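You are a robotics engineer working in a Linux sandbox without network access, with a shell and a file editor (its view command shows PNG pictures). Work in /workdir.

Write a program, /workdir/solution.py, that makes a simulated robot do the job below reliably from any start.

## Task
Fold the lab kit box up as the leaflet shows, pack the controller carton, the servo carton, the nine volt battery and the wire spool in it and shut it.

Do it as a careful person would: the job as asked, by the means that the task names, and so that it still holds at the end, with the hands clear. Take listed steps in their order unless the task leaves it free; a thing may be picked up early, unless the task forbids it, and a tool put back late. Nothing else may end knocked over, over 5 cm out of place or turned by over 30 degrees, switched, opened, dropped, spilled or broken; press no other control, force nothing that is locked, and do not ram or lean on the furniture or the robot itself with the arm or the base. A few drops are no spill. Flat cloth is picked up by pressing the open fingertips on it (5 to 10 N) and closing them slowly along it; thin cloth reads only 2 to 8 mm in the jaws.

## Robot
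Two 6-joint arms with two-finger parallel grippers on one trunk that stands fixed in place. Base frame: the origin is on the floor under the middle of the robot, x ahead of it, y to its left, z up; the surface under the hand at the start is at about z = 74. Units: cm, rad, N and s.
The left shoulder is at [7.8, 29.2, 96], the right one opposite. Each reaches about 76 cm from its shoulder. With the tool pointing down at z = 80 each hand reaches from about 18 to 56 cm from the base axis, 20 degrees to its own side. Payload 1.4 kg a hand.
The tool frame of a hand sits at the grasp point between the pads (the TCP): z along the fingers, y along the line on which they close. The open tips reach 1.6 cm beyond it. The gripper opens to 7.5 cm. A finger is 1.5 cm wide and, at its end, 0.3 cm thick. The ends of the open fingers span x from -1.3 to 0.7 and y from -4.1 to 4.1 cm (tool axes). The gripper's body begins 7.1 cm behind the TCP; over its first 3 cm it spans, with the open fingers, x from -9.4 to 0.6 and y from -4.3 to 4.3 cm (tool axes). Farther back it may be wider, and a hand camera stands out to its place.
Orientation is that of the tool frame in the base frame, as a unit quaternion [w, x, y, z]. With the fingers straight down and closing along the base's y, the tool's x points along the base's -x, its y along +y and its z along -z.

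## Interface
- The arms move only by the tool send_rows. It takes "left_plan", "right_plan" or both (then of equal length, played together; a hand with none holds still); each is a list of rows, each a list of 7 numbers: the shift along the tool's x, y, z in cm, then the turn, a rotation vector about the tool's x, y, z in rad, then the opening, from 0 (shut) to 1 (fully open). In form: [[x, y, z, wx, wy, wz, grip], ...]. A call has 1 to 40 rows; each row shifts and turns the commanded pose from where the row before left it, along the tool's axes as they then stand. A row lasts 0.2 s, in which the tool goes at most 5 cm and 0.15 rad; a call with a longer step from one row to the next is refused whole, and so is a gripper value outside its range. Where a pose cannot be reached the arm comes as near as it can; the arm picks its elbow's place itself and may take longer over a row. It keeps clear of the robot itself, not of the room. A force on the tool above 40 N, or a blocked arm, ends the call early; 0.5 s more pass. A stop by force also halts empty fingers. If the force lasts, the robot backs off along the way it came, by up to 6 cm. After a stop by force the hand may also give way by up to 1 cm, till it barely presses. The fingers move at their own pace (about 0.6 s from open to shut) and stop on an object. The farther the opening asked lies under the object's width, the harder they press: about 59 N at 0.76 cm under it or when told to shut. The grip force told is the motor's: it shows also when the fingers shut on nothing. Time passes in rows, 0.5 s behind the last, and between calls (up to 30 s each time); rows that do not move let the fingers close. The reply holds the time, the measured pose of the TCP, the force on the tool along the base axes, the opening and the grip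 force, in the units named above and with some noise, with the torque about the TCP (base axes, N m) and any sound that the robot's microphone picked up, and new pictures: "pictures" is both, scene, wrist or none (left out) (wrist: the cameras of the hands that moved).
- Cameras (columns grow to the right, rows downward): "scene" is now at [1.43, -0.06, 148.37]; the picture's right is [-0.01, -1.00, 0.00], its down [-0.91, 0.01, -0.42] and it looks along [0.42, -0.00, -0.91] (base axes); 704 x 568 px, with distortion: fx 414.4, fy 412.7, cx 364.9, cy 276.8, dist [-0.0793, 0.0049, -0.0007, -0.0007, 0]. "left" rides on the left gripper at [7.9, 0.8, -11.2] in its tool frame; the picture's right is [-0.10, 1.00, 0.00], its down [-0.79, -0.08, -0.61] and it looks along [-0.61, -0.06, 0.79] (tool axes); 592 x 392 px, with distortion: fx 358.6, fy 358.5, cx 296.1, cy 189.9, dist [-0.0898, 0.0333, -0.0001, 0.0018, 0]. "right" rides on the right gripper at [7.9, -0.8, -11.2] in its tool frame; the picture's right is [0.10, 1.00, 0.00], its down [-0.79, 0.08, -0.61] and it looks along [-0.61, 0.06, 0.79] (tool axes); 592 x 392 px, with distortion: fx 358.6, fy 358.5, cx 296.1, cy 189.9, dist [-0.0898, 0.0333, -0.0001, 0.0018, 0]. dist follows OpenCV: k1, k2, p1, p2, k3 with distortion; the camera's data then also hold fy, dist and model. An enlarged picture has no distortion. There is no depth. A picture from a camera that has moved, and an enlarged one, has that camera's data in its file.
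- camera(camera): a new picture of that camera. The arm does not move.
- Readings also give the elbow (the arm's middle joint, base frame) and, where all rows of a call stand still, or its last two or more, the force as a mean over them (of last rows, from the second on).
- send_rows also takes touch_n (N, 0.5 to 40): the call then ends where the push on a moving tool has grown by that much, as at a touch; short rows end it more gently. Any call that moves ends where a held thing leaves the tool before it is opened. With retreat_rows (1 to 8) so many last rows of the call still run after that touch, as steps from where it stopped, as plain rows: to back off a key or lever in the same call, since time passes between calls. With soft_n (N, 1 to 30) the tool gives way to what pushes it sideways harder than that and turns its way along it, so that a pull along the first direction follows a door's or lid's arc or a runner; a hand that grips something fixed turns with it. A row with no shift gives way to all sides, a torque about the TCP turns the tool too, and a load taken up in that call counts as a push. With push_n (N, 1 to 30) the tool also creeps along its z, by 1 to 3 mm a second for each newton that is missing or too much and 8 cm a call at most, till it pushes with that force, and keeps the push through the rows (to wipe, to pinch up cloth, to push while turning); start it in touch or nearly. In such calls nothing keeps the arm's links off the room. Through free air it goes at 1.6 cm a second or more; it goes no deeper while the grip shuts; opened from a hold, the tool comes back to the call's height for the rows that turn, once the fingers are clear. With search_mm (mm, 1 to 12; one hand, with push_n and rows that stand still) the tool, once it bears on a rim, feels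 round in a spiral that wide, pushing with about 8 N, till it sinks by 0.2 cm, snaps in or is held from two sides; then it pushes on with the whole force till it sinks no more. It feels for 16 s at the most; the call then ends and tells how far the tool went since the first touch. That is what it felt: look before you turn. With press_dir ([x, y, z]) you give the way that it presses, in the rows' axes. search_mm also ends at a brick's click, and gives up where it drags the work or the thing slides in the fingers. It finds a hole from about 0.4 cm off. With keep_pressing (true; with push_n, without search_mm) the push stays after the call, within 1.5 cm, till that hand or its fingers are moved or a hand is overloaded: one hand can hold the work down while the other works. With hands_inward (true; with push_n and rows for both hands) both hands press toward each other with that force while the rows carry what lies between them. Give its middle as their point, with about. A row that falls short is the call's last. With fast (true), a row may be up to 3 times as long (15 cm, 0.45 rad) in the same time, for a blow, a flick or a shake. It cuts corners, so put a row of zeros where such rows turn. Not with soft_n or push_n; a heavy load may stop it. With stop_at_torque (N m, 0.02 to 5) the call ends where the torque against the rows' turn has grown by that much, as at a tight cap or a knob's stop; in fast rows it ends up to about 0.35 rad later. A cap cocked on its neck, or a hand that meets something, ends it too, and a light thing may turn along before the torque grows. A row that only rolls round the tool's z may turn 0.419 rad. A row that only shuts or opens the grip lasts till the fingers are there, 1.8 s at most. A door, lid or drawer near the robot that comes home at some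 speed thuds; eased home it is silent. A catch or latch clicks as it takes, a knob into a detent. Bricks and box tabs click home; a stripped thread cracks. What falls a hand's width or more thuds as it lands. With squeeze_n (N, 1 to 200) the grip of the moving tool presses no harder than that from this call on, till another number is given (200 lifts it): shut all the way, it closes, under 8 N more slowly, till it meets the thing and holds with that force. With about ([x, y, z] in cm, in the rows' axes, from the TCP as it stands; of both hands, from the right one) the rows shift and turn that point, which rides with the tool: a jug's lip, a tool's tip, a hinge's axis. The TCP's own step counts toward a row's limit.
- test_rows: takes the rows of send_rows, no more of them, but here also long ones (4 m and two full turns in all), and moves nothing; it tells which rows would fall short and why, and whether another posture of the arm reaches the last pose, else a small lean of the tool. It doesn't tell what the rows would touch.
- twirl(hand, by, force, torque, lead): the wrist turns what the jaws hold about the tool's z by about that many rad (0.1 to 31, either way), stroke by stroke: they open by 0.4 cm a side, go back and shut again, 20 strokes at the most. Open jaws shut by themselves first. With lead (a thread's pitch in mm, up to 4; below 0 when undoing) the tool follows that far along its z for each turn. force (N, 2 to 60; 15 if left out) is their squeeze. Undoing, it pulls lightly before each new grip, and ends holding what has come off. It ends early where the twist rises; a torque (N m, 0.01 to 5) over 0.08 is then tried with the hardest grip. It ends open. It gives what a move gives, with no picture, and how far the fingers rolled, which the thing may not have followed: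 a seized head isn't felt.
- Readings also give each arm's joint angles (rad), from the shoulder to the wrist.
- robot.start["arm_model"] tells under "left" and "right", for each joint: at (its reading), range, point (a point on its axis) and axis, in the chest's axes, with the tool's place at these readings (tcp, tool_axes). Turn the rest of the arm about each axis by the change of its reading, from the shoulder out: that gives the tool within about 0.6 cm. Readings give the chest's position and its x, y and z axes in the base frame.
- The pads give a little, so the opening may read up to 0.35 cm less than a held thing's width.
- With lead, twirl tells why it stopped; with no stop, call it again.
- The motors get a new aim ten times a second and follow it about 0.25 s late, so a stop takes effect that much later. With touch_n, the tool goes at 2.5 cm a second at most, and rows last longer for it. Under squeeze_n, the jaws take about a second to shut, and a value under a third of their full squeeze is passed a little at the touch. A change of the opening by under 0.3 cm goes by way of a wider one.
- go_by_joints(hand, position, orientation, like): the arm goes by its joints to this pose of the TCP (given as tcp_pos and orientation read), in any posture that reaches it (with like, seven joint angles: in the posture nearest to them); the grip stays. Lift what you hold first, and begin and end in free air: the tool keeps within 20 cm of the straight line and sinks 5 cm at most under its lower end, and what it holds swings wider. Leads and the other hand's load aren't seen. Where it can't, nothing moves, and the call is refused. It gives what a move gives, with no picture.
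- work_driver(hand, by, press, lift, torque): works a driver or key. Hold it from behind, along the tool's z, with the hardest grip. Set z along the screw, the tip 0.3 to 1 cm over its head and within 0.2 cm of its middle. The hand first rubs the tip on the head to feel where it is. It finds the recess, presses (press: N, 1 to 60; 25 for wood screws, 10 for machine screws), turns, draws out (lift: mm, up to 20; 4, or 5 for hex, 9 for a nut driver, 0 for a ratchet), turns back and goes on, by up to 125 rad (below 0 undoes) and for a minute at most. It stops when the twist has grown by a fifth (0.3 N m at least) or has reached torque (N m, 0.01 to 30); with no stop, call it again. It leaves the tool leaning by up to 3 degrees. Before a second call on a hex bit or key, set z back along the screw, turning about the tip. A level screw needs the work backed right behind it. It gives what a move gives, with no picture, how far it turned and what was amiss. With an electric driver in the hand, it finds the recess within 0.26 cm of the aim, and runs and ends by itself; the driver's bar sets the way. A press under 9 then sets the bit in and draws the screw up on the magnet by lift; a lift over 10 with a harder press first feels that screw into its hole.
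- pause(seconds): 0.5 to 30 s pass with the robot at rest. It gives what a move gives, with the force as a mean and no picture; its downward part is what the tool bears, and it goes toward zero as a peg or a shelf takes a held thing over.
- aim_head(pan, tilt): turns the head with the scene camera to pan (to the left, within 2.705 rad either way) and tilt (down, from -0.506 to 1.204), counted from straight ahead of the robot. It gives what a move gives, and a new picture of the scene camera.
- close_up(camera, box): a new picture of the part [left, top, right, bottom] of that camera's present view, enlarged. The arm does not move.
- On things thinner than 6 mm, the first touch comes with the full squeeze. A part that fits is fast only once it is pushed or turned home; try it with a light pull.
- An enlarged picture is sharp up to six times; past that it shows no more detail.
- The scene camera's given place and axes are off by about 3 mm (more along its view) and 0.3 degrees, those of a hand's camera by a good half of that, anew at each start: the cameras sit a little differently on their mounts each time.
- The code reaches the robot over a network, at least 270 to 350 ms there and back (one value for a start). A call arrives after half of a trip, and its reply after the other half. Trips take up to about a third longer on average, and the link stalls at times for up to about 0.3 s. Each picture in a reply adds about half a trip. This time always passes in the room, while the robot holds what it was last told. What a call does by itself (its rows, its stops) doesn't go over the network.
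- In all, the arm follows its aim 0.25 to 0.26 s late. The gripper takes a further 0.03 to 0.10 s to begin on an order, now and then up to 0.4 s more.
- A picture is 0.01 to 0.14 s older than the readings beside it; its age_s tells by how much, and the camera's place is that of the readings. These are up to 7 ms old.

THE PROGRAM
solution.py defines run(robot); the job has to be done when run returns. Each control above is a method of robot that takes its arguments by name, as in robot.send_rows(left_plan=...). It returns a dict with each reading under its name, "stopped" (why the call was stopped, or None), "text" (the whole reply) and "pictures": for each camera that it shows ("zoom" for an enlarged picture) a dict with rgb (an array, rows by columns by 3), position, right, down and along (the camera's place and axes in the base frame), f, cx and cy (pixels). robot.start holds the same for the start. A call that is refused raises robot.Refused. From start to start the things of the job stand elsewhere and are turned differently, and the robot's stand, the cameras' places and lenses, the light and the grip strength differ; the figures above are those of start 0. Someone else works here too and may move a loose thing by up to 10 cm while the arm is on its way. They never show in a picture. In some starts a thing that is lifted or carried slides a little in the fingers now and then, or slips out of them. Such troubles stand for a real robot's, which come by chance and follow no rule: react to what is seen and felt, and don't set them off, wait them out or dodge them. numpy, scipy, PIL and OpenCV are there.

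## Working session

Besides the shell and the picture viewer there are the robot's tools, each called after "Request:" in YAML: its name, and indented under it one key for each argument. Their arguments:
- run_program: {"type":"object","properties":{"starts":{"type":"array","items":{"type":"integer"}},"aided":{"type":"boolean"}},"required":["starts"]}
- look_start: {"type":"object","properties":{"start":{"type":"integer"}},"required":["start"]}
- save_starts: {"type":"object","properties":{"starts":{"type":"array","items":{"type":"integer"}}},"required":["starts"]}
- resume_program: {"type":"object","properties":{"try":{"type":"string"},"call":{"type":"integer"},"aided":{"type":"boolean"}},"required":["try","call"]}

Start 0 reads:
time_s: 0.0
left_tcp_pos: [28.47, 17.61, 100.08]
left_orientation: [0.004, 0.003, 1.0, 0.002]
left_wrist_force: [-0.5, 0.6, -0.2]
left_ft_torque: [-0.04, 0.02, -0.03]
left_finger_gap: 7.51
left_grip_force: 0.0
left_joint angles: [0.436, 0.087, 0.0, 1.651, 1.398, 1.578, 0.429]
left_elbow: [9.61, 28.43, 122.2]
right_tcp_pos: [26.64, -6.84, 100.44]
right_orientation: [0.005, -0.001, 1.0, 0.002]
right_wrist_force: [-0.7, -0.2, -0.5]
right_ft_torque: [-0.02, 0.02, 0.0]
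right_finger_gap: 7.47
right_grip_force: 0.0
right_joint angles: [0.749, 0.26, 0.0, 1.431, 1.44, 1.574, 0.747]
right_elbow: [12.14, -24.09, 121.39]
chest position: [-0.01, 0.01, 96.01]
chest axes: [[1.0, -0.0004, 0.0], [0.0004, 1.0, 0.0], [0.0, 0.0, 1.0]]
head pan, tilt: [-0.01, 1.14]
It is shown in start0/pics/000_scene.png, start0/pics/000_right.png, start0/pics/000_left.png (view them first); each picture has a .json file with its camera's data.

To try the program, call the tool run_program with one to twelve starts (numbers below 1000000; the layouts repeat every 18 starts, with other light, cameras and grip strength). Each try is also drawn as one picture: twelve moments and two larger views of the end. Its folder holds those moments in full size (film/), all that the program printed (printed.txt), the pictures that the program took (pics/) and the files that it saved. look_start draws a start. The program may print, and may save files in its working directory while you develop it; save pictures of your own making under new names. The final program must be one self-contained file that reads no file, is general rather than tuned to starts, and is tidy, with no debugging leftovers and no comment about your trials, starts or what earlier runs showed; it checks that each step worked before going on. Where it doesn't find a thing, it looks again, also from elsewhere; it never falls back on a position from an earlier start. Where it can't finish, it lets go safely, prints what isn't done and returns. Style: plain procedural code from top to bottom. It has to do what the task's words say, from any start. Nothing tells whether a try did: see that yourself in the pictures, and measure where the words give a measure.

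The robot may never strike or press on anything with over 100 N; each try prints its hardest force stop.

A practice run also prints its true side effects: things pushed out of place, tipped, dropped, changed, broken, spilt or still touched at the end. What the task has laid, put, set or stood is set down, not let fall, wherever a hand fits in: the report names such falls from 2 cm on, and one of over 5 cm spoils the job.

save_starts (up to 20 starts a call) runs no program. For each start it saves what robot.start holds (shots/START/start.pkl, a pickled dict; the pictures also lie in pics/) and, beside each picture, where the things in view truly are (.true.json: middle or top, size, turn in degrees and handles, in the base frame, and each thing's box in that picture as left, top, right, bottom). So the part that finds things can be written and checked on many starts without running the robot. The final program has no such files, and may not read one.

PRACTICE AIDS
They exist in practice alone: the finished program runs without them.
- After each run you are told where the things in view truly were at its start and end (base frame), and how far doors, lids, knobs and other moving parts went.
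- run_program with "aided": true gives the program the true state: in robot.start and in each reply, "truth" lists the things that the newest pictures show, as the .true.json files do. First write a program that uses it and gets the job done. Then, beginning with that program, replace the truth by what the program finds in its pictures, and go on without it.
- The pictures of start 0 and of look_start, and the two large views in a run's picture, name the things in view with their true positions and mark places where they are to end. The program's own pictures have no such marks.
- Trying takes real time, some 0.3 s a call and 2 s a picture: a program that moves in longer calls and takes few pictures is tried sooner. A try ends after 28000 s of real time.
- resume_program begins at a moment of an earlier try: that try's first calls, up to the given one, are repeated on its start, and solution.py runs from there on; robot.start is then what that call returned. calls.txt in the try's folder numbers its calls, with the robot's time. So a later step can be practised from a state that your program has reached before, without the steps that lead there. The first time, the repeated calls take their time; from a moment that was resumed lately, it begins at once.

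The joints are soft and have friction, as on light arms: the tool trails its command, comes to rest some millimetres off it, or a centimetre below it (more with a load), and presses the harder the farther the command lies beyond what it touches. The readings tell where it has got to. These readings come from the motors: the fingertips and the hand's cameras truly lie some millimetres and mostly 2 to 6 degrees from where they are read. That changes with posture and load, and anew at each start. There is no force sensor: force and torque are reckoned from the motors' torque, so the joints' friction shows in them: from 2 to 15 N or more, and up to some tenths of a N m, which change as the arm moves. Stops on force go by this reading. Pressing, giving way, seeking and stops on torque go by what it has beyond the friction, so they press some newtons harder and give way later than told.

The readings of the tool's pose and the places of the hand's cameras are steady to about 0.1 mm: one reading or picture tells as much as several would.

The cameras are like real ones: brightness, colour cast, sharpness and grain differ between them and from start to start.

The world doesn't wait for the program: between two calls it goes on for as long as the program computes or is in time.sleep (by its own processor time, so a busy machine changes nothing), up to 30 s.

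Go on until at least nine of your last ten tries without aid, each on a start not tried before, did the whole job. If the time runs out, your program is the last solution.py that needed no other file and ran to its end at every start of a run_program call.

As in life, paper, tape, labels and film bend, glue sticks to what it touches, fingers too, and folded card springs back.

```bash
cd /workdir; ls -laR . | head -50; cat start0/pics/*.json; nproc; free -g; python3 -V
```

```text
.:
total 16
drwxr-xr-x  4 agent agent 4096 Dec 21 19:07 .
drwxr-xr-x 22 root  root  4096 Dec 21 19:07 ..
drwxr-xr-x  2 agent agent 4096 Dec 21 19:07 pics
drwxr-xr-x  3 agent agent 4096 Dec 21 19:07 start0

./pics:
total 8
drwxr-xr-x 2 agent agent 4096 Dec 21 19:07 .
drwxr-xr-x 4 agent agent 4096 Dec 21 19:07 ..

./start0:
total 12
drwxr-xr-x 3 agent agent 4096 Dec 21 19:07 .
drwxr-xr-x 4 agent agent 4096 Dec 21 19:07 ..
drwxr-xr-x 2 agent agent 4096 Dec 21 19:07 pics

./start0/pics:
total 1048
drwxr-xr-x 2 agent agent   4096 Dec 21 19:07 .
drwxr-xr-x 3 agent agent   4096 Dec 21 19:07 ..
-rw-r--r-- 1 agent agent    276 Jan  1  1970 000_left.json
-rw-r--r-- 1 agent agent 271062 Jan  1  1970 000_left.png
-rw-r--r-- 1 agent agent    273 Jan  1  1970 000_right.json
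-rw-r--r-- 1 agent agent 274994 Jan  1  1970 000_right.png
-rw-r--r-- 1 agent agent    276 Jan  1  1970 000_scene.json
-rw-r--r-- 1 agent agent 497021 Jan  1  1970 000_scene.png
{"position": [20.51, 18.45, 111.22], "right": [0.1048, 0.9944, 0.0035], "down": [0.7822, -0.0846, 0.6173], "along": [0.6141, -0.0619, -0.7867], "f": 358.6, "cx": 296.1, "cy": 189.9, "fy": 358.5, "dist": [-0.0898, 0.0333, -0.0001, 0.0018, 0], "model": "radial", "age_s": 0.039}{"position": [18.61, -7.66, 111.6], "right": [-0.099, 0.9951, 0.0028], "down": [0.7811, 0.0759, 0.6197], "along": [0.6165, 0.0636, -0.7848], "f": 358.6, "cx": 296.1, "cy": 189.9, "fy": 358.5, "dist": [-0.0898, 0.0333, -0.0001, 0.0018, 0], "model": "radial", "age_s": 0.047}{"position": [1.43, -0.06, 148.37], "right": [-0.0101, -0.9999, 0.0], "down": [-0.9082, 0.0091, -0.4185], "along": [0.4185, -0.0042, -0.9082], "f": 414.4, "cx": 364.9, "cy": 276.8, "fy": 412.7, "dist": [-0.0793, 0.0049, -0.0007, -0.0007, 0], "model": "radial", "age_s": 0.023}2
               total        used        free      shared  buff/cache   available
Mem:               3           0           3           0           0           3
Swap:              0           0           0
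Python 3.13.15
```

View /workdir/start0/pics/000_scene.png

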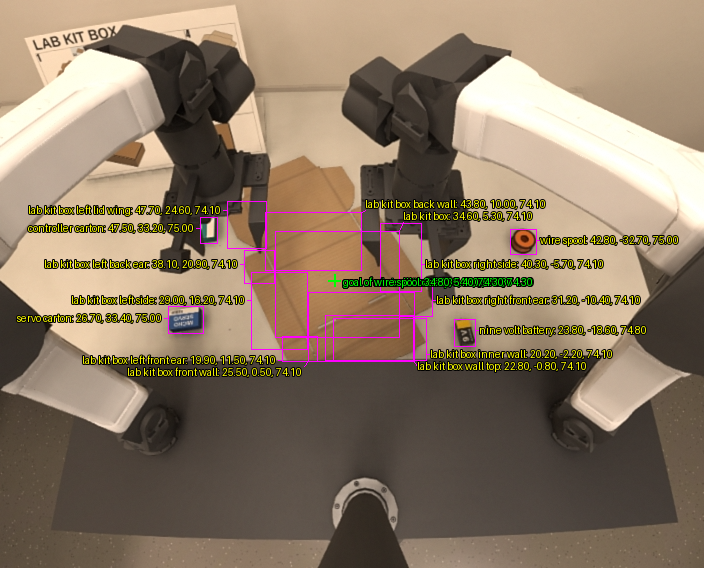

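View /workdir/start0/pics/000_right.png

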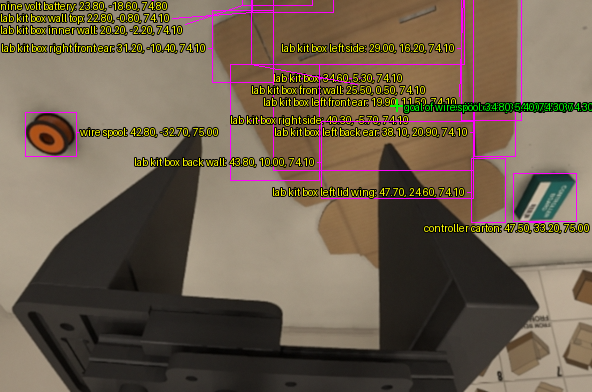

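View /workdir/start0/pics/000_left.png

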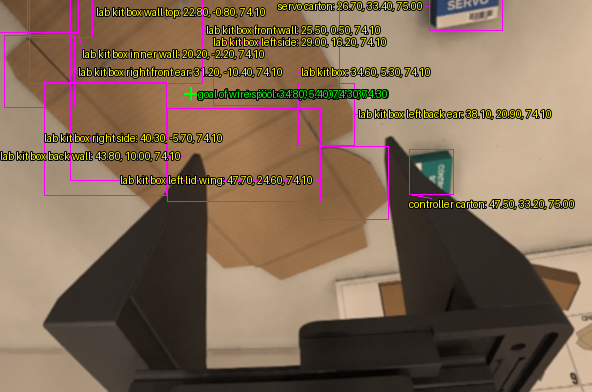

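Request:
save_starts:
  starts: [0,1,2,3,4,5,6,7,8,9,10,11,12,13,14,15,16,17]

```text
shots/0: start.pkl, pics/000_scene.true.json, pics/000_right.true.json, pics/000_left.true.json
shots/1: start.pkl, pics/000_scene.true.json, pics/000_right.true.json, pics/000_left.true.json
shots/2: start.pkl, pics/000_scene.true.json, pics/000_right.true.json, pics/000_left.true.json
shots/3: start.pkl, pics/000_scene.true.json, pics/000_right.true.json, pics/000_left.true.json
shots/4: start.pkl, pics/000_scene.true.json, pics/000_right.true.json, pics/000_left.true.json
shots/5: start.pkl, pics/000_scene.true.json, pics/000_right.true.json, pics/000_left.true.json
shots/6: start.pkl, pics/000_scene.true.json, pics/000_right.true.json, pics/000_left.true.json
shots/7: start.pkl, pics/000_scene.true.json, pics/000_right.true.json, pics/000_left.true.json
shots/8: start.pkl, pics/000_scene.true.json, pics/000_right.true.json, pics/000_left.true.json
shots/9: start.pkl, pics/000_scene.true.json, pics/000_right.true.json, pics/000_left.true.json
shots/10: start.pkl, pics/000_scene.true.json, pics/000_right.true.json, pics/000_left.true.json
shots/11: start.pkl, pics/000_scene.true.json, pics/000_right.true.json, pics/000_left.true.json
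shots/12: start.pkl, pics/000_scene.true.json, pics/000_right.true.json, pics/000_left.true.json
shots/13: start.pkl, pics/000_scene.true.json, pics/000_right.true.json, pics/000_left.true.json
shots/14: start.pkl, pics/000_scene.true.json, pics/000_right.true.json, pics/000_left.true.json
shots/15: start.pkl, pics/000_scene.true.json, pics/000_right.true.json, pics/000_left.true.json
shots/16: start.pkl, pics/000_scene.true.json, pics/000_right.true.json, pics/000_left.true.json
shots/17: start.pkl, pics/000_scene.true.json, pics/000_right.true.json, pics/000_left.true.json
```

```bash
cd /workdir; ls -R shots/0; cat shots/0/pics/000_scene.true.json; python3 -c "
import pickle
s=pickle.load(open('shots/0/start.pkl','rb'))
for k,v in s.items():
    if k=='pictures':
        for c,p in v.items(): print(c,{a:(b.shape if a=='rgb' else b) for a,b in p.items()})
    else: print(k,v)
"; pip list 2>/dev/null
```

```text
shots/0:
pics
start.pkl

shots/0/pics:
000_left.json
000_left.png
000_left.true.json
000_right.json
000_right.png
000_right.true.json
000_scene.json
000_scene.png
000_scene.true.json
{"time_s": 0.0, "things": [{"name": "lab kit box", "centre": [34.6, 5.3, 74.1], "size": [19.3, 15.3, 0.3], "yaw": -63.0, "tilt": 0, "foot_top_z": [74.0, 74.3], "box": [275, 231, 399, 337]}, {"name": "controller carton", "centre": [47.5, 33.2, 75.0], "size": [7.5, 5.2, 2.0], "yaw": 7.0, "tilt": 0, "foot_top_z": [74.0, 76.0], "box": [200, 217, 217, 243]}, {"name": "lab kit box inside", "top": [34.8, 5.4, 74.3], "size": [16.6, 11.6], "yaw": -63.0}, {"name": "servo carton", "centre": [26.7, 33.4, 75.0], "size": [5.6, 3.8, 2.0], "yaw": 98.0, "tilt": 0, "foot_top_z": [74.0, 76.0], "box": [168, 306, 203, 333]}, {"name": "nine volt battery", "centre": [23.8, -18.6, 74.8], "size": [4.8, 2.6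, 1.7], "yaw": 8.0, "tilt": 0, "foot_top_z": [74.0, 75.7], "box": [454, 319, 475, 346]}, {"name": "wire spool", "centre": [42.8, -32.7, 75.0], "size": [4.8, 4.8, 2.0], "yaw": 70.0, "tilt": 0, "foot_top_z": [74.0, 76.0], "box": [510, 229, 536, 254]}, {"name": "lab kit box left side", "centre": [29.0, 16.2, 74.1], "moves": "turns", "axis": [0.89, 0.46, 0.0], "pivot": [30.2, 13.8, 74.1], "now": 0.0, "shut_open": [90.0, 0.0], "box": [251, 272, 307, 349]}, {"name": "lab kit box wall top", "centre": [22.8, -0.8, 74.1], "moves": "turns", "axis": [-0.46, 0.89, 0.0], "pivot": [23.1, -0.7, 74.1], "now": -0.0, "shut_open": [90.0, 0.0], "box": [325, 315, 413, 360]}, {"name": "lab kit box right front ear", "centre": [31.2, -10.4, 74.1], "handles": [[29.0, -11.0, 74.1]], "moves": "turns", "axis": [-0.46, 0.89, 0.0], "pivot": [33.8, -9.1, 74.1], "now": -0.0, "shut_open": [90.0, 0.0], "box": [399, 280, 432, 316]}, {"name": "lab kit box front wall", "centre": [25.5, 0.5, 74.1], "moves": "turns", "axis": [-0.46, 0.89, 0.0], "pivot": [27.8, 1.8, 74.1], "now": -0.0, "shut_open": [90.0, 0.0], "box": [308, 292, 414, 361]}, {"name": "lab kit box inner wall", "centre": [20.2, -2.2, 74.1], "handles": [[18.6, -3.0, 74.1]], "moves": "turns", "axis": [-0.46, 0.89, 0.0], "pivot": [22.5, -1.0, 74.1], "now": -0.0, "shut_open": [90.0, 0.0], "box": [333, 318, 426, 360]}, {"name": "lab kit box left back ear", "centre": [38.1, 20.9, 74.1], "handles": [[40.6, 21.0, 74.1]], "moves": "turns", "axis": [0.46, -0.89, 0.0], "pivot": [35.5, 19.6, 74.1], "now": 0.0, "shut_open": [90.0, 0.0], "box": [244, 250, 274, 283]}, {"name": "lab kit box left front ear", "centre": [19.9, 11.5, 74.1], "handles": [[18.4, 9.5, 74.1]], "moves": "turns", "axis": [-0.46, 0.89, 0.0], "pivot": [22.5, 12.9, 74.1], "now": -0.0, "shut_open":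 [90.0, 0.0], "box": [282, 336, 317, 361]}, {"name": "lab kit box right side", "centre": [40.3, -5.7, 74.1], "moves": "turns", "axis": [-0.89, -0.46, 0.0], "pivot": [39.1, -3.3, 74.1], "now": 0.0, "shut_open": [90.0, 0.0], "box": [380, 223, 421, 291]}, {"name": "lab kit box back wall", "centre": [43.8, 10.0, 74.1], "moves": "turns", "axis": [0.46, -0.89, 0.0], "pivot": [41.4, 8.8, 74.1], "now": -0.0, "shut_open": [90.0, 0.0], "box": [265, 212, 361, 270]}, {"name": "lab kit box left lid wing", "centre": [47.7, 24.6, 74.1], "handles": [[48.0, 26.7, 74.1]], "moves": "turns", "axis": [0.89, 0.46, 0.0], "pivot": [48.3, 22.7, 74.1], "now": 0.0, "shut_open": [90.0, 0.0], "box": [227, 201, 266, 248]}]}stopped None
text time_s: 0.0
left_tcp_pos: [28.47, 17.61, 100.08]
left_orientation: [0.004, 0.003, 1.0, 0.002]
left_wrist_force: [-0.5, 0.6, -0.2]
left_ft_torque: [-0.04, 0.02, -0.03]
left_finger_gap: 7.51
left_grip_force: 0.0
left_joint angles: [0.436, 0.087, 0.0, 1.651, 1.398, 1.578, 0.429]
left_elbow: [9.61, 28.43, 122.2]
right_tcp_pos: [26.64, -6.84, 100.44]
right_orientation: [0.005, -0.001, 1.0, 0.002]
right_wrist_force: [-0.7, -0.2, -0.5]
right_ft_torque: [-0.02, 0.02, 0.0]
right_finger_gap: 7.47
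right_grip_force: 0.0
right_joint angles: [0.749, 0.26, 0.0, 1.431, 1.44, 1.574, 0.747]
right_elbow: [12.14, -24.09, 121.39]
chest position: [-0.01, 0.01, 96.01]
chest axes: [[1.0, -0.0004, 0.0], [0.0004, 1.0, 0.0], [0.0, 0.0, 1.0]]
head pan, tilt: [-0.01, 1.14]
time_s 0.0
left_tcp_pos [28.47, 17.61, 100.08]
left_orientation [0.004, 0.003, 1.0, 0.002]
left_wrist_force [-0.5, 0.6, -0.2]
left_ft_torque [-0.04, 0.02, -0.03]
left_finger_gap 7.51
left_grip_force 0.0
left_joint angles [0.436, 0.087, 0.0, 1.651, 1.398, 1.578, 0.429]
left_elbow [9.61, 28.43, 122.2]
right_tcp_pos [26.64, -6.84, 100.44]
right_orientation [0.005, -0.001, 1.0, 0.002]
right_wrist_force [-0.7, -0.2, -0.5]
right_ft_torque [-0.02, 0.02, 0.0]
right_finger_gap 7.47
right_grip_force 0.0
right_joint angles [0.749, 0.26, 0.0, 1.431, 1.44, 1.574, 0.747]
right_elbow [12.14, -24.09, 121.39]
chest position [-0.01, 0.01, 96.01]
chest axes [[1.0, -0.0004, 0.0], [0.0004, 1.0, 0.0], [0.0, 0.0, 1.0]]
head pan, tilt [-0.01, 1.14]
scene {'position': array([ 1.4300e+00, -6.0000e-02,  1.4837e+02]), 'right': array([-0.0101, -0.9999,  0.    ]), 'down': array([-0.9082,  0.0091, -0.4185]), 'along': array([ 0.4185, -0.0042, -0.9082]), 'f': 414.4, 'cx': 364.9, 'cy': 276.8, 'fy': 412.7, 'dist': array([-0.0793,  0.0049, -0.0007, -0.0007,  0.    ]), 'model': 'radial', 'age_s': 0.023, 'rgb': (568, 704, 3)}
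right {'position': array([ 18.61,  -7.66, 111.6 ]), 'right': array([-0.099 ,  0.9951,  0.0028]), 'down': array([0.7811, 0.0759, 0.6197]), 'along': array([ 0.6165,  0.0636, -0.7848]), 'f': 358.6, 'cx': 296.1, 'cy': 189.9, 'fy': 358.5, 'dist': array([-0.0898,  0.0333, -0.0001,  0.0018,  0.    ]), 'model': 'radial', 'age_s': 0.047, 'rgb': (392, 592, 3)}
left {'position': array([ 20.51,  18.45, 111.22]), 'right': array([0.1048, 0.9944, 0.0035]), 'down': array([ 0.7822, -0.0846,  0.6173]), 'along': array([ 0.6141, -0.0619, -0.7867]), 'f': 358.6, 'cx': 296.1, 'cy': 189.9, 'fy': 358.5, 'dist': array([-0.0898,  0.0333, -0.0001,  0.0018,  0.    ]), 'model': 'radial', 'age_s': 0.039, 'rgb': (392, 592, 3)}
arm_model {'left': {'at': [0.43563, 0.08657, 0.0, 1.65108, 1.39801, 1.57725, 0.42935], 'range': [[-2.58309, 3.01942], [-1.53589, 2.05949], [0.0, 0.0], [0.03491, 3.05433], [-1.53589, 1.53589], [0.03491, 3.10669], [-2.05949, 2.05949]], 'point': [[6.0, 30.0, -4.09], [7.81, 29.15, 0.0], [7.81, 29.15, 0.0], [9.88, 28.19, 26.3], [32.69, 17.57, 28.15], [36.31, 15.89, 20.77], [32.76, 17.57, 17.22]], 'axis': [[0.0, 0.0, -1.0], [0.4221, 0.9066, 0.0], [0.0, 0.0, 0.0], [0.4221, 0.9066, 0.0], [0.4221, 0.9066, 0.0], [0.9066, -0.4221, 0.0059], [-0.0081, -0.0034, 1.0]], 'slides': [False, False, False, False, False, False, False], 'tcp': [28.46, 17.64, 4.08], 'tool_axes': [[-0.9999, 0.0064, -0.0081], [0.0063, 1.0, 0.0035], [0.0081, 0.0034, -1.0]]}, 'right': {'at': [0.74875, 0.2604, 0.0, 1.431, 1.4392, 1.57499, 0.74648], 'range': [[-2.58309, 3.01942], [-1.53589, 2.05949], [0.0, 0.0], [0.03491, 3.05433], [-1.53589, 1.53589], [0.03491, 3.10669], [-2.05949, 2.05949]], 'point': [[6.0, -30.0, -4.09], [7.46, -28.64, 0.0], [7.46, -28.64, 0.0], [12.44, -24.01, 25.51], [30.79, -6.96, 28.52], [33.74, -4.22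, 21.16], [30.89, -6.89, 17.59]], 'axis': [[0.0, 0.0, 1.0], [-0.6808, 0.7325, 0.0], [0.0, 0.0, 0.0], [-0.6808, 0.7325, 0.0], [-0.6808, 0.7325, 0.0], [-0.7325, -0.6807, -0.0109], [0.0108, 0.0043, -0.9999]], 'slides': [False, False, False, False, False, False, False], 'tcp': [26.63, -6.84, 4.44], 'tool_axes': [[-0.9999, -0.0022, -0.0108], [-0.0022, 1.0, 0.0043], [0.0108, 0.0043, -0.9999]]}}
```

```bash
cd /workdir; python3 -c "
from PIL import Image
for n,(a,b) in enumerate([(0,9),(9,18)]):
    W=Image.new('RGB',(704*3,400*3))
    for i in range(a,b):
        im=Image.open(f'shots/{i}/pics/000_scene.png').crop((0,0,704,400))
        W.paste(im,((i-a)%3*704,(i-a)//3*400))
    W.save(f'/tmp/m{n}.png')
"
```

```text
(no output)
```

View /tmp/m0.png

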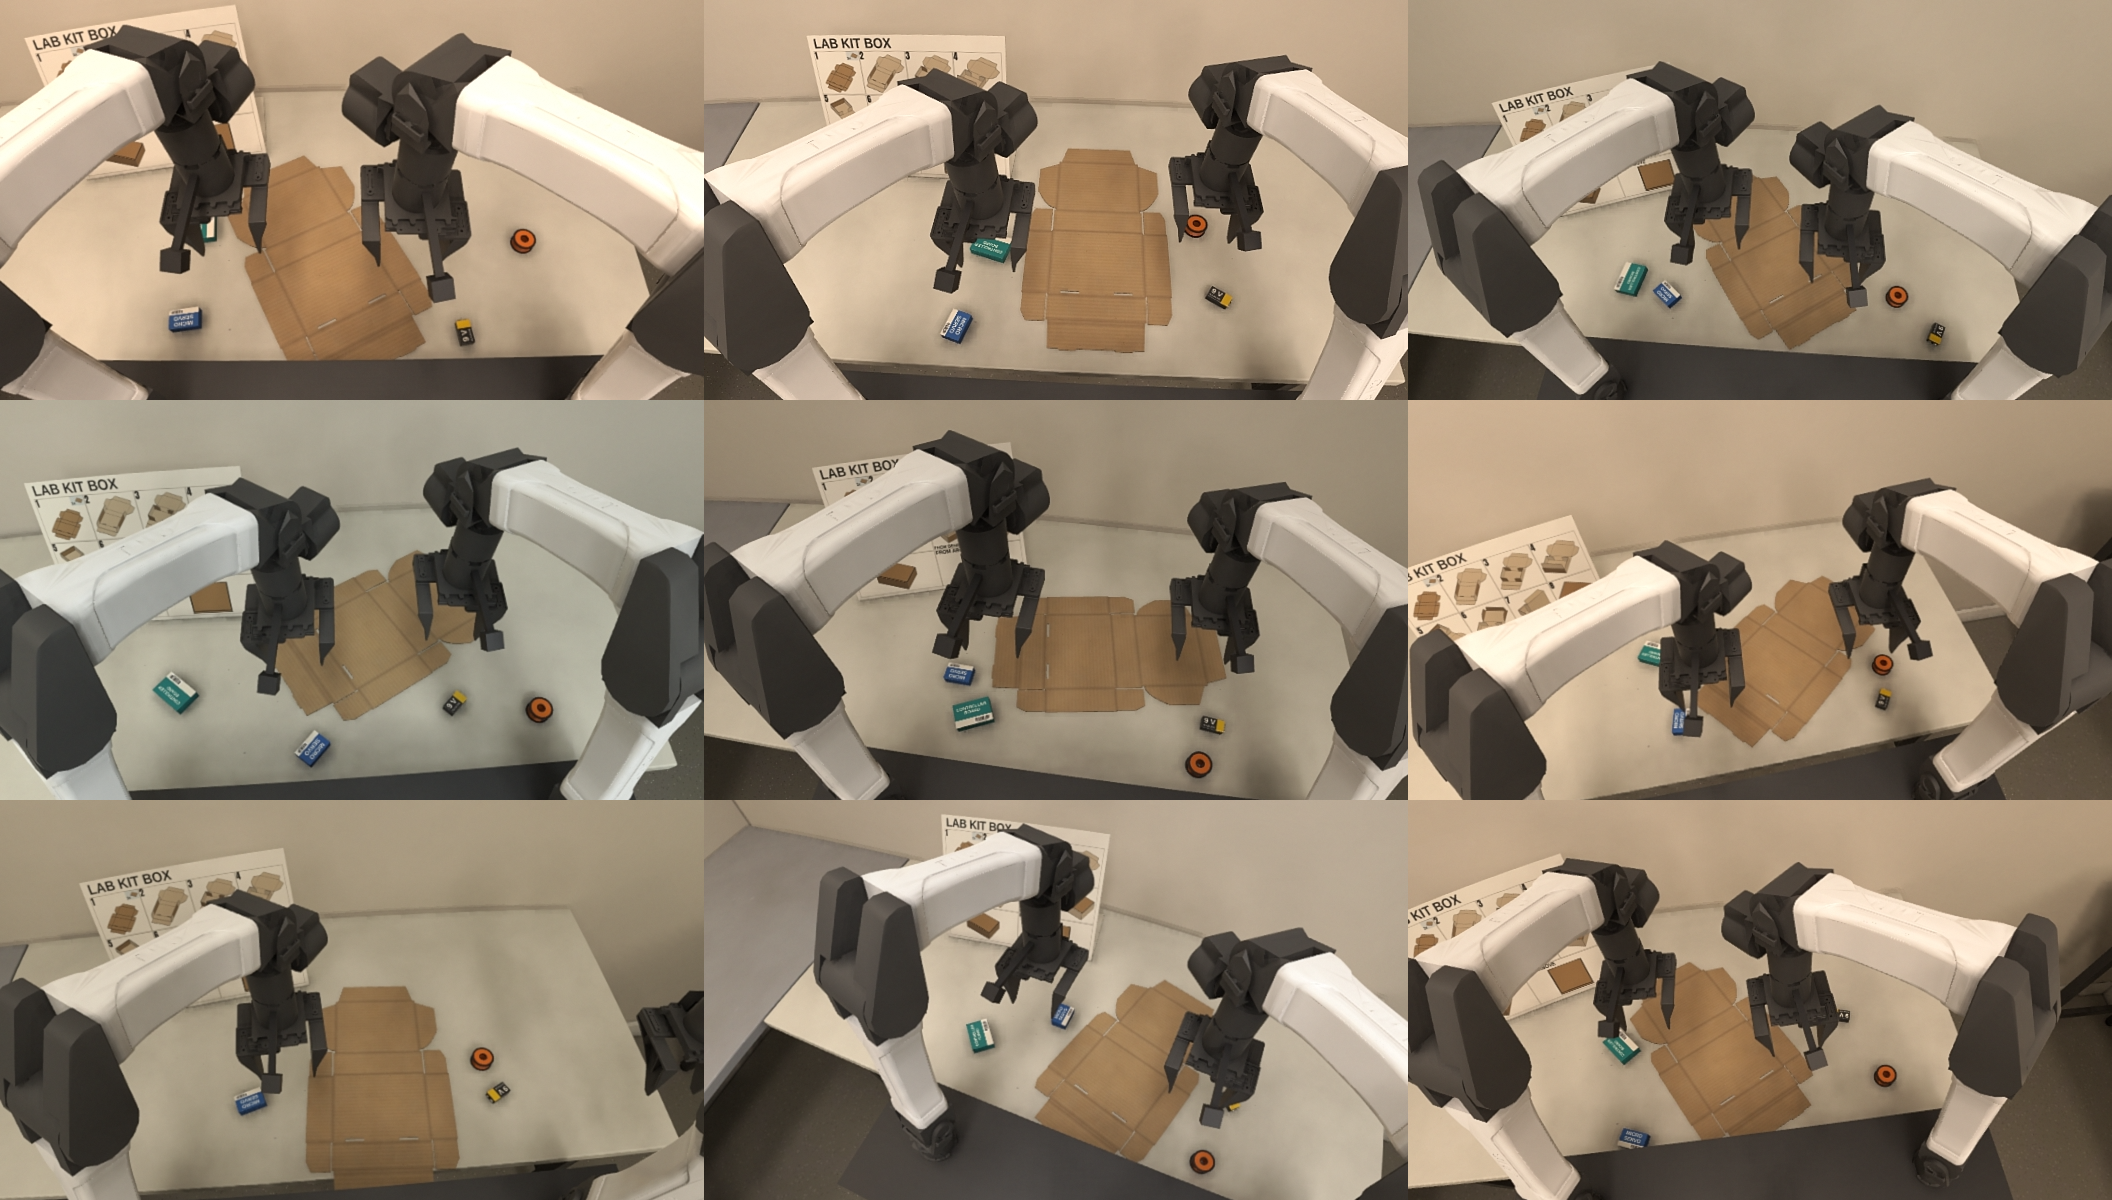

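View /tmp/m1.png

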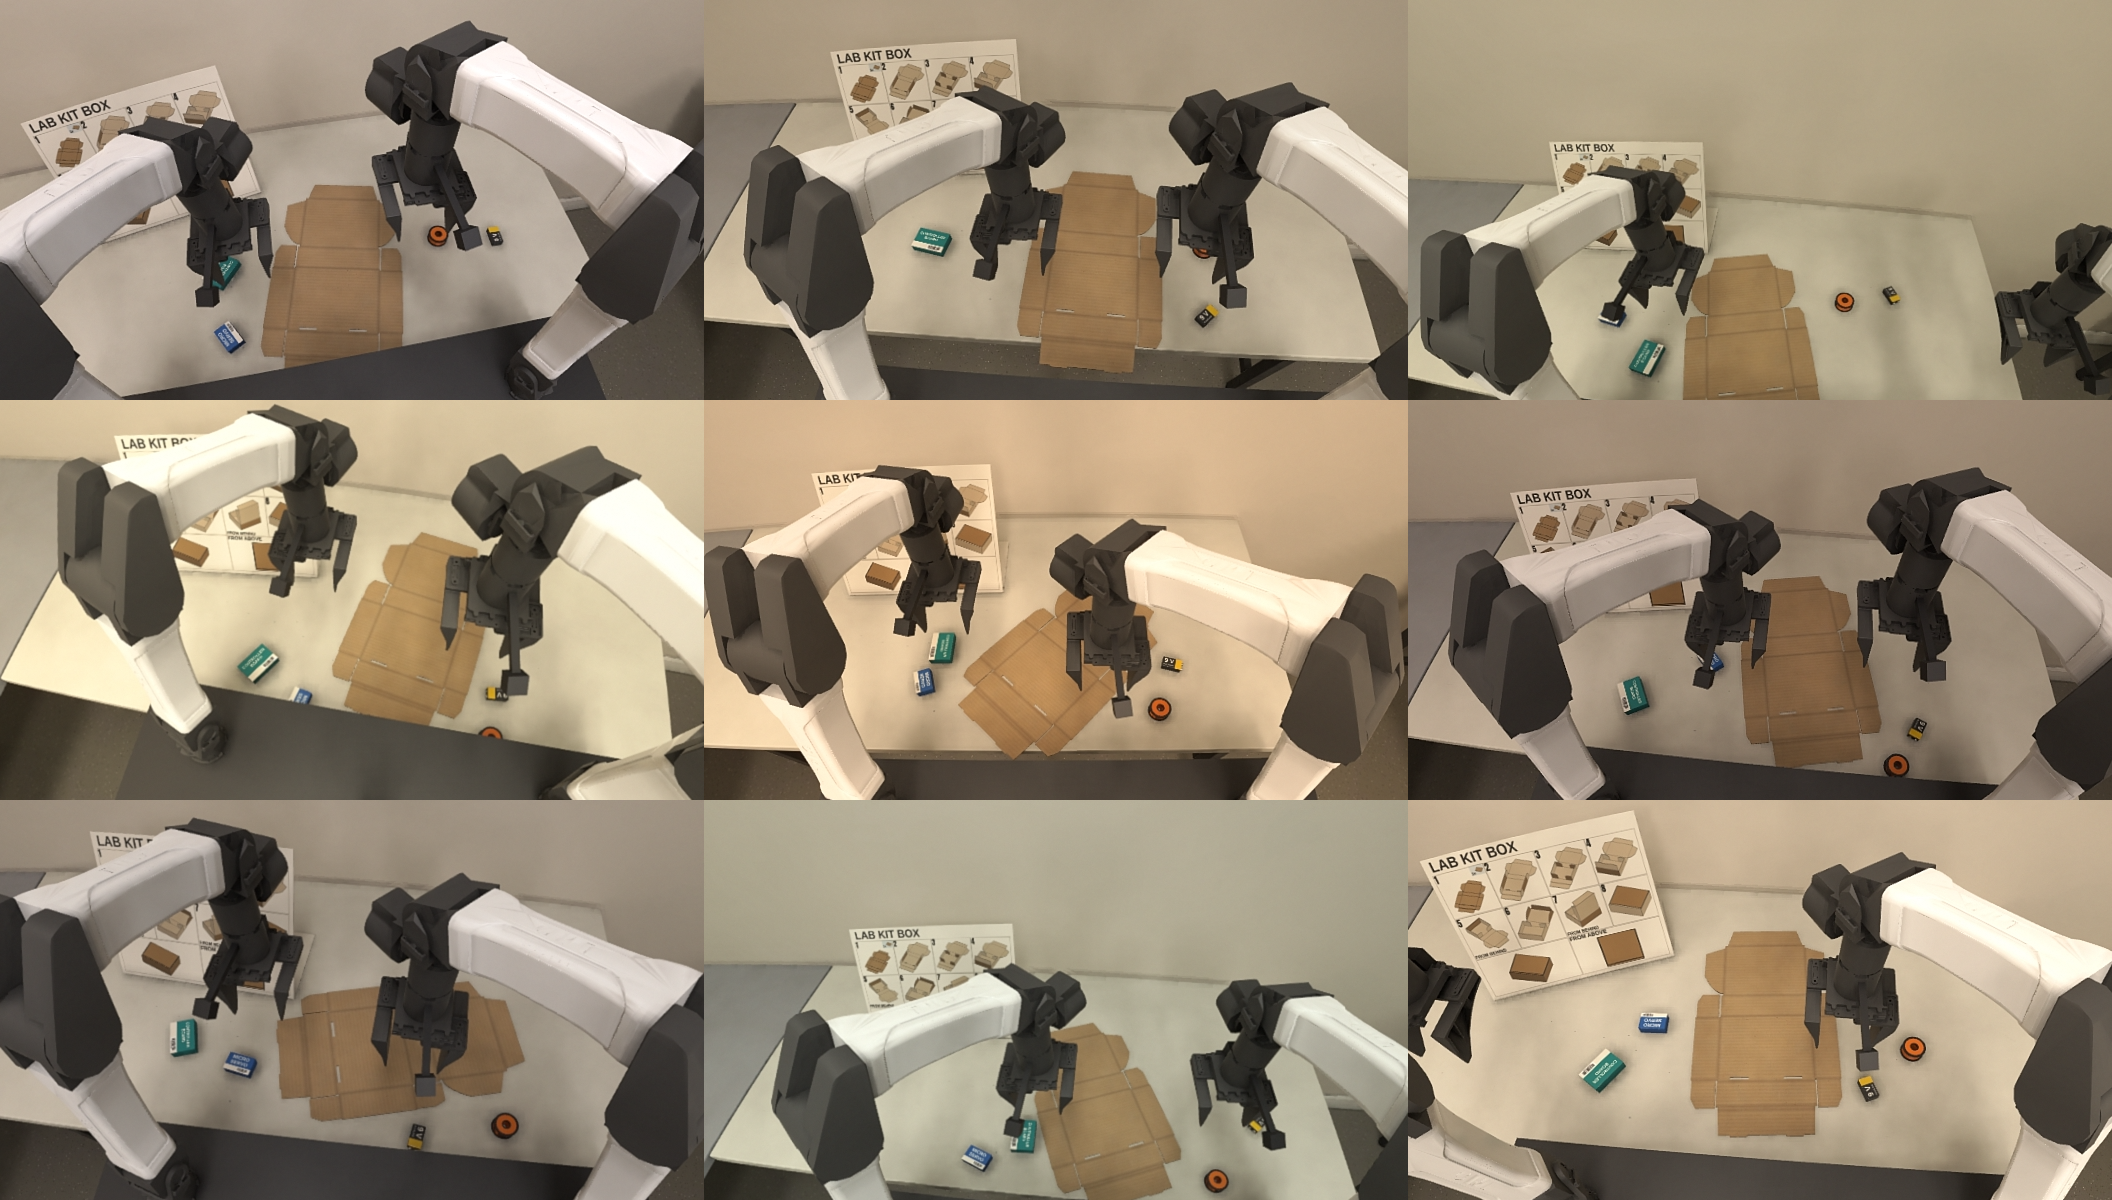

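```bash
cd /workdir; python3 -c "
import json,pickle
for i in range(18):
    T={}
    for c in ['scene','left','right']:
        for t in json.load(open(f'shots/{i}/pics/000_{c}.true.json'))['things']: T[t['name']]=t
    s=pickle.load(open(f'shots/{i}/start.pkl','rb'))
    print(i,s['chest position'],s['left_tcp_pos'],s['right_tcp_pos'],s['pictures']['scene']['position'])
    for n in ['lab kit box','controller carton','servo carton','nine volt battery','wire spool']:
        t=T.get(n)
        print('   ',n,t and (t['centre'],t['size'],t['yaw']))
    print('   other',[n for n in T if 'lab kit' not in n and n not in ['controller carton','servo carton','nine volt battery','wire spool']])
"; python3 -c "
import numpy,scipy,cv2,PIL;print(numpy.__version__,scipy.__version__,cv2.__version__,PIL.__version__)
try:
  import matplotlib;print('mpl')
except Exception as e: print(e)
try:
  import mujoco;print('mj')
except Exception as e: print(e)
"
```

```text
0 [-0.01, 0.01, 96.01] [28.47, 17.61, 100.08] [26.64, -6.84, 100.44] [ 1.4300e+00 -6.0000e-02  1.4837e+02]
    lab kit box ([34.6, 5.3, 74.1], [19.3, 15.3, 0.3], -63.0)
    controller carton ([47.5, 33.2, 75.0], [7.5, 5.2, 2.0], 7.0)
    servo carton ([26.7, 33.4, 75.0], [5.6, 3.8, 2.0], 98.0)
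    nine volt battery ([23.8, -18.6, 74.8], [4.8, 2.6, 1.7], 8.0)
    wire spool ([42.8, -32.7, 75.0], [4.8, 4.8, 2.0], 70.0)
   other []
1 [-0.0, 0.01, 96.0] [30.46, 13.81, 97.37] [37.97, -19.08, 95.21] [  1.78   0.32 148.68]
    lab kit box ([44.2, -3.1, 74.1], [19.3, 15.3, 0.3], -90.0)
    controller carton ([46.8, 19.0, 75.0], [7.5, 5.2, 2.0], 73.0)
    servo carton ([28.6, 23.3, 75.0], [5.6, 3.8, 2.0], 162.0)
    nine volt battery ([36.8, -27.4, 74.8], [4.8, 2.6, 1.7], -122.0)
    wire spool ([53.8, -24.2, 75.0], [4.8, 4.8, 2.0], 45.0)
   other []
2 [0.01, 0.01, 95.98] [30.66, 12.65, 99.98] [26.06, -7.63, 97.95] [  1.55   0.41 148.48]
    lab kit box ([40.1, 1.2, 74.1], [19.3, 15.3, 0.3], -56.0)
    controller carton ([33.7, 36.7, 75.0], [7.5, 5.2, 2.0], 170.0)
    servo carton ([30.4, 27.1, 75.0], [5.6, 3.8, 2.0], 51.0)
    nine volt battery ([24.7, -34.5, 74.8], [4.8, 2.6, 1.7], 154.0)
    wire spool ([33.4, -26.3, 75.0], [4.8, 4.8, 2.0], -180.0)
   other []
3 [-0.02, 0.0, 96.0] [32.53, 8.16, 95.32] [35.52, -17.02, 95.3] [  1.68  -0.48 148.59]
    lab kit box ([48.7, -3.6, 74.1], [19.3, 15.3, 0.3], -151.0)
    controller carton ([38.0, 34.3, 75.0], [7.5, 5.2, 2.0], 49.0)
    servo carton ([24.7, 7.1, 75.0], [5.6, 3.8, 2.0], 138.0)
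    nine volt battery ([32.0, -20.6, 74.8], [4.8, 2.6, 1.7], -46.0)
    wire spool ([29.2, -37.0, 75.0], [4.8, 4.8, 2.0], -41.0)
   other []
4 [0.01, 0.01, 95.99] [29.84, 15.12, 101.15] [35.99, -15.95, 95.36] [  1.68   0.86 148.64]
    lab kit box ([47.2, 4.6, 74.1], [19.3, 15.3, 0.3], -172.0)
    controller carton ([28.7, 24.0, 75.0], [7.5, 5.2, 2.0], -66.0)
    servo carton ([37.2, 29.2, 75.0], [5.6, 3.8, 2.0], 87.0)
    nine volt battery ([32.7, -24.4, 74.8], [4.8, 2.6, 1.7], -99.0)
    wire spool ([24.1, -21.4, 75.0], [4.8, 4.8, 2.0], -148.0)
   other []
5 [0.01, -0.0, 96.01] [27.2, 3.52, 95.37] [30.83, -24.5, 97.54] [  1.75  -1.35 148.79]
    lab kit box ([44.3, -10.5, 74.1], [19.3, 15.3, 0.3], -140.0)
    controller carton ([52.6, 16.8, 75.0], [7.5, 5.2, 2.0], 62.0)
    servo carton ([33.8, 12.1, 75.0], [5.6, 3.8, 2.0], -9.0)
    nine volt battery ([30.3, -33.1, 74.8], [4.8, 2.6, 1.7], -35.0)
    wire spool ([38.9, -36.0, 75.0], [4.8, 4.8, 2.0], -167.0)
   other []
6 [0.01, 0.02, 96.01] [32.41, 8.18, 95.29] [23.53, -49.08, 98.73] [  1.84  -0.49 148.75]
    lab kit box ([35.1, -6.3, 74.1], [19.3, 15.3, 0.3], -93.0)
    controller carton ([56.2, 15.0, 75.0], [7.5, 5.2, 2.0], 65.0)
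    servo carton ([38.0, 20.1, 75.0], [5.6, 3.8, 2.0], 109.0)
    nine volt battery ([35.8, -30.7, 74.8], [4.8, 2.6, 1.7], 119.0)
    wire spool ([44.1, -29.2, 75.0], [4.8, 4.8, 2.0], -168.0)
   other []
7 [0.0, 0.0, 95.97] [32.88, 22.14, 97.47] [26.41, -7.08, 97.57] [  0.95   2.29 148.35]
    lab kit box ([35.4, 4.4, 74.1], [19.3, 15.3, 0.3], -107.0)
    controller carton ([33.6, 39.1, 75.0], [7.5, 5.2, 2.0], 41.0)
    servo carton ([46.3, 22.8, 75.0], [5.6, 3.8, 2.0], -2.0)
    nine volt battery ([39.9, -20.6, 74.8], [4.8, 2.6, 1.7], -133.0)
    wire spool ([24.1, -18.0, 75.0], [4.8, 4.8, 2.0], 99.0)
   other []
8 [0.02, -0.01, 96.0] [35.93, 16.51, 95.26] [26.54, -6.97, 97.37] [  1.12  -0.78 148.15]
    lab kit box ([36.1, 4.1, 74.1], [19.3, 15.3, 0.3], -62.0)
    controller carton ([43.7, 29.3, 75.0], [7.5, 5.2, 2.0], 39.0)
    servo carton ([20.6, 25.9, 75.0], [5.6, 3.8, 2.0], -111.0)
    nine volt battery ([45.4, -23.6, 74.8], [4.8, 2.6, 1.7], 74.0)
    wire spool ([28.2, -30.6, 75.0], [4.8, 4.8, 2.0], -121.0)
   other []
9 [-0.02, 0.01, 96.01] [30.68, 13.42, 95.15] [29.25, -15.9, 102.34] [  1.4   -1.19 148.44]
    lab kit box ([32.2, -0.6, 74.1], [19.3, 15.3, 0.3], -103.0)
    controller carton ([43.4, 23.7, 75.0], [7.5, 5.2, 2.0], 143.0)
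    servo carton ([27.4, 22.5, 75.0], [5.6, 3.8, 2.0], 31.0)
    nine volt battery ([40.9, -40.8, 74.8], [4.8, 2.6, 1.7], -1.0)
    wire spool ([43.2, -27.1, 75.0], [4.8, 4.8, 2.0], -128.0)
   other []
10 [0.0, -0.01, 96.01] [31.63, 10.44, 95.26] [29.52, -15.32, 100.2] [  1.88   0.41 148.79]
    lab kit box ([40.1, -1.7, 74.1], [19.3, 15.3, 0.3], -92.0)
    controller carton ([48.0, 35.5, 75.0], [7.5, 5.2, 2.0], -101.0)
    servo carton ([52.7, 19.9, 75.0], [5.6, 3.8, 2.0], -23.0)
    nine volt battery ([33.7, -25.5, 74.8], [4.8, 2.6, 1.7], -46.0)
    wire spool ([50.3, -26.4, 75.0], [4.8, 4.8, 2.0], 127.0)
   other []
11 [0.01, -0.01, 96.01] [33.1, 25.49, 95.13] [30.0, -40.15, 94.83] [  2.68   0.91 149.72]
    lab kit box ([32.3, 10.5, 74.1], [19.3, 15.3, 0.3], -77.0)
    controller carton ([29.8, 33.9, 75.0], [7.5, 5.2, 2.0], -11.0)
    servo carton ([39.3, 46.6, 75.0], [5.6, 3.8, 2.0], -99.0)
    nine volt battery ([54.4, -23.6, 74.8], [4.8, 2.6, 1.7], -152.0)
    wire spool ([50.8, -11.2, 75.0], [4.8, 4.8, 2.0], -136.0)
   other []
12 [0.02, -0.01, 95.98] [35.61, 17.22, 95.22] [24.99, -10.98, 101.83] [  0.79   1.01 147.94]
    lab kit box ([37.2, -2.6, 74.1], [19.3, 15.3, 0.3], -100.0)
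    controller carton ([26.0, 29.9, 75.0], [7.5, 5.2, 2.0], -31.0)
    servo carton ([18.9, 19.0, 75.0], [5.6, 3.8, 2.0], 168.0)
    nine volt battery ([28.4, -22.1, 74.8], [4.8, 2.6, 1.7], 94.0)
    wire spool ([18.5, -21.3, 75.0], [4.8, 4.8, 2.0], 73.0)
   other []
13 [0.01, -0.0, 96.0] [38.13, 21.89, 95.29] [26.7, -5.99, 95.29] [ 1.6300e+00 -2.0000e-02  1.4854e+02]
    lab kit box ([39.0, 5.3, 74.1], [19.3, 15.3, 0.3], -133.0)
    controller carton ([45.9, 30.2, 75.0], [7.5, 5.2, 2.0], -180.0)
    servo carton ([36.7, 33.1, 75.0], [5.6, 3.8, 2.0], -162.0)
    nine volt battery ([41.3, -24.3, 74.8], [4.8, 2.6, 1.7], -106.0)
    wire spool ([30.0, -20.0, 75.0], [4.8, 4.8, 2.0], 171.0)
   other []
14 [0.0, 0.0, 95.99] [31.47, 11.44, 95.15] [30.22, -14.04, 100.96] [  1.7    0.63 148.64]
    lab kit box ([38.9, -3.6, 74.1], [19.3, 15.3, 0.3], -79.0)
    controller carton ([31.5, 35.4, 75.0], [7.5, 5.2, 2.0], -151.0)
    servo carton ([42.0, 19.5, 75.0], [5.6, 3.8, 2.0], -138.0)
    nine volt battery ([29.4, -27.6, 74.8], [4.8, 2.6, 1.7], 153.0)
    wire spool ([21.0, -22.7, 75.0], [4.8, 4.8, 2.0], 137.0)
   other []
15 [-0.01, -0.0, 96.0] [33.7, 20.74, 95.31] [27.14, -3.69, 95.31] [  1.25   0.62 148.24]
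    lab kit box ([40.0, 3.8, 74.1], [19.3, 15.3, 0.3], -166.0)
    controller carton ([37.6, 43.0, 75.0], [7.5, 5.2, 2.0], -162.0)
    servo carton ([32.6, 29.4, 75.0], [5.6, 3.8, 2.0], -101.0)
    nine volt battery ([21.4, -7.1, 74.8], [4.8, 2.6, 1.7], 169.0)
    wire spool ([25.4, -23.9, 75.0], [4.8, 4.8, 2.0], 53.0)
   other []
16 [0.0, 0.01, 95.99] [31.77, 9.88, 95.07] [31.17, -24.04, 95.16] [  2.44   0.61 149.39]
    lab kit box ([39.3, -4.5, 74.1], [19.3, 15.3, 0.3], -69.0)
    controller carton ([34.2, 14.1, 75.0], [7.5, 5.2, 2.0], -178.0)
    servo carton ([27.8, 23.7, 75.0], [5.6, 3.8, 2.0], -111.0)
    nine volt battery ([41.7, -41.6, 74.8], [4.8, 2.6, 1.7], 132.0)
    wire spool ([26.9, -29.3, 75.0], [4.8, 4.8, 2.0], -98.0)
   other []
17 [0.01, -0.01, 96.01] [23.77, 49.14, 100.66] [32.52, -7.74, 95.25] [  1.45   0.46 148.39]
    lab kit box ([42.3, 5.2, 74.1], [19.3, 15.3, 0.3], -85.0)
    controller carton ([34.1, 37.4, 75.0], [7.5, 5.2, 2.0], 147.0)
    servo carton ([45.9, 29.2, 75.0], [5.6, 3.8, 2.0], 92.0)
    nine volt battery ([34.3, -15.4, 74.8], [4.8, 2.6, 1.7], 24.0)
    wire spool ([43.7, -24.8, 75.0], [4.8, 4.8, 2.0], -83.0)
   other []
2.3.5 1.16.1 4.12.0 12.3.0
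No module named 'matplotlib'
mj
```

```bash
cd /workdir; cat > solution.py <<'E'
import numpy as np
from PIL import Image
def run(robot):
    def z(name, box, cam='scene'):
        r=robot.close_up(camera=cam, box=box)
        p=r['pictures']['zoom']
        print(name,{k:(v.shape if k=='rgb' else v) for k,v in p.items()})
        Image.fromarray(p['rgb']).save(name+'.png')
        return r
    r=z('leaf',[5,5,275,205])
    print(r['text'])
    z('l1',[15,50,135,130])
    z('l2',[110,20,240,110])
    z('l3',[40,95,160,200])
    z('l4',[140,70,270,180])
    z('b1',[260,120,460,345])
    z('b2',[270,240,450,345])
    z('b3',[270,120,450,240])
    print(robot.start.get('truth'))
E
```

```text
(no output)
```

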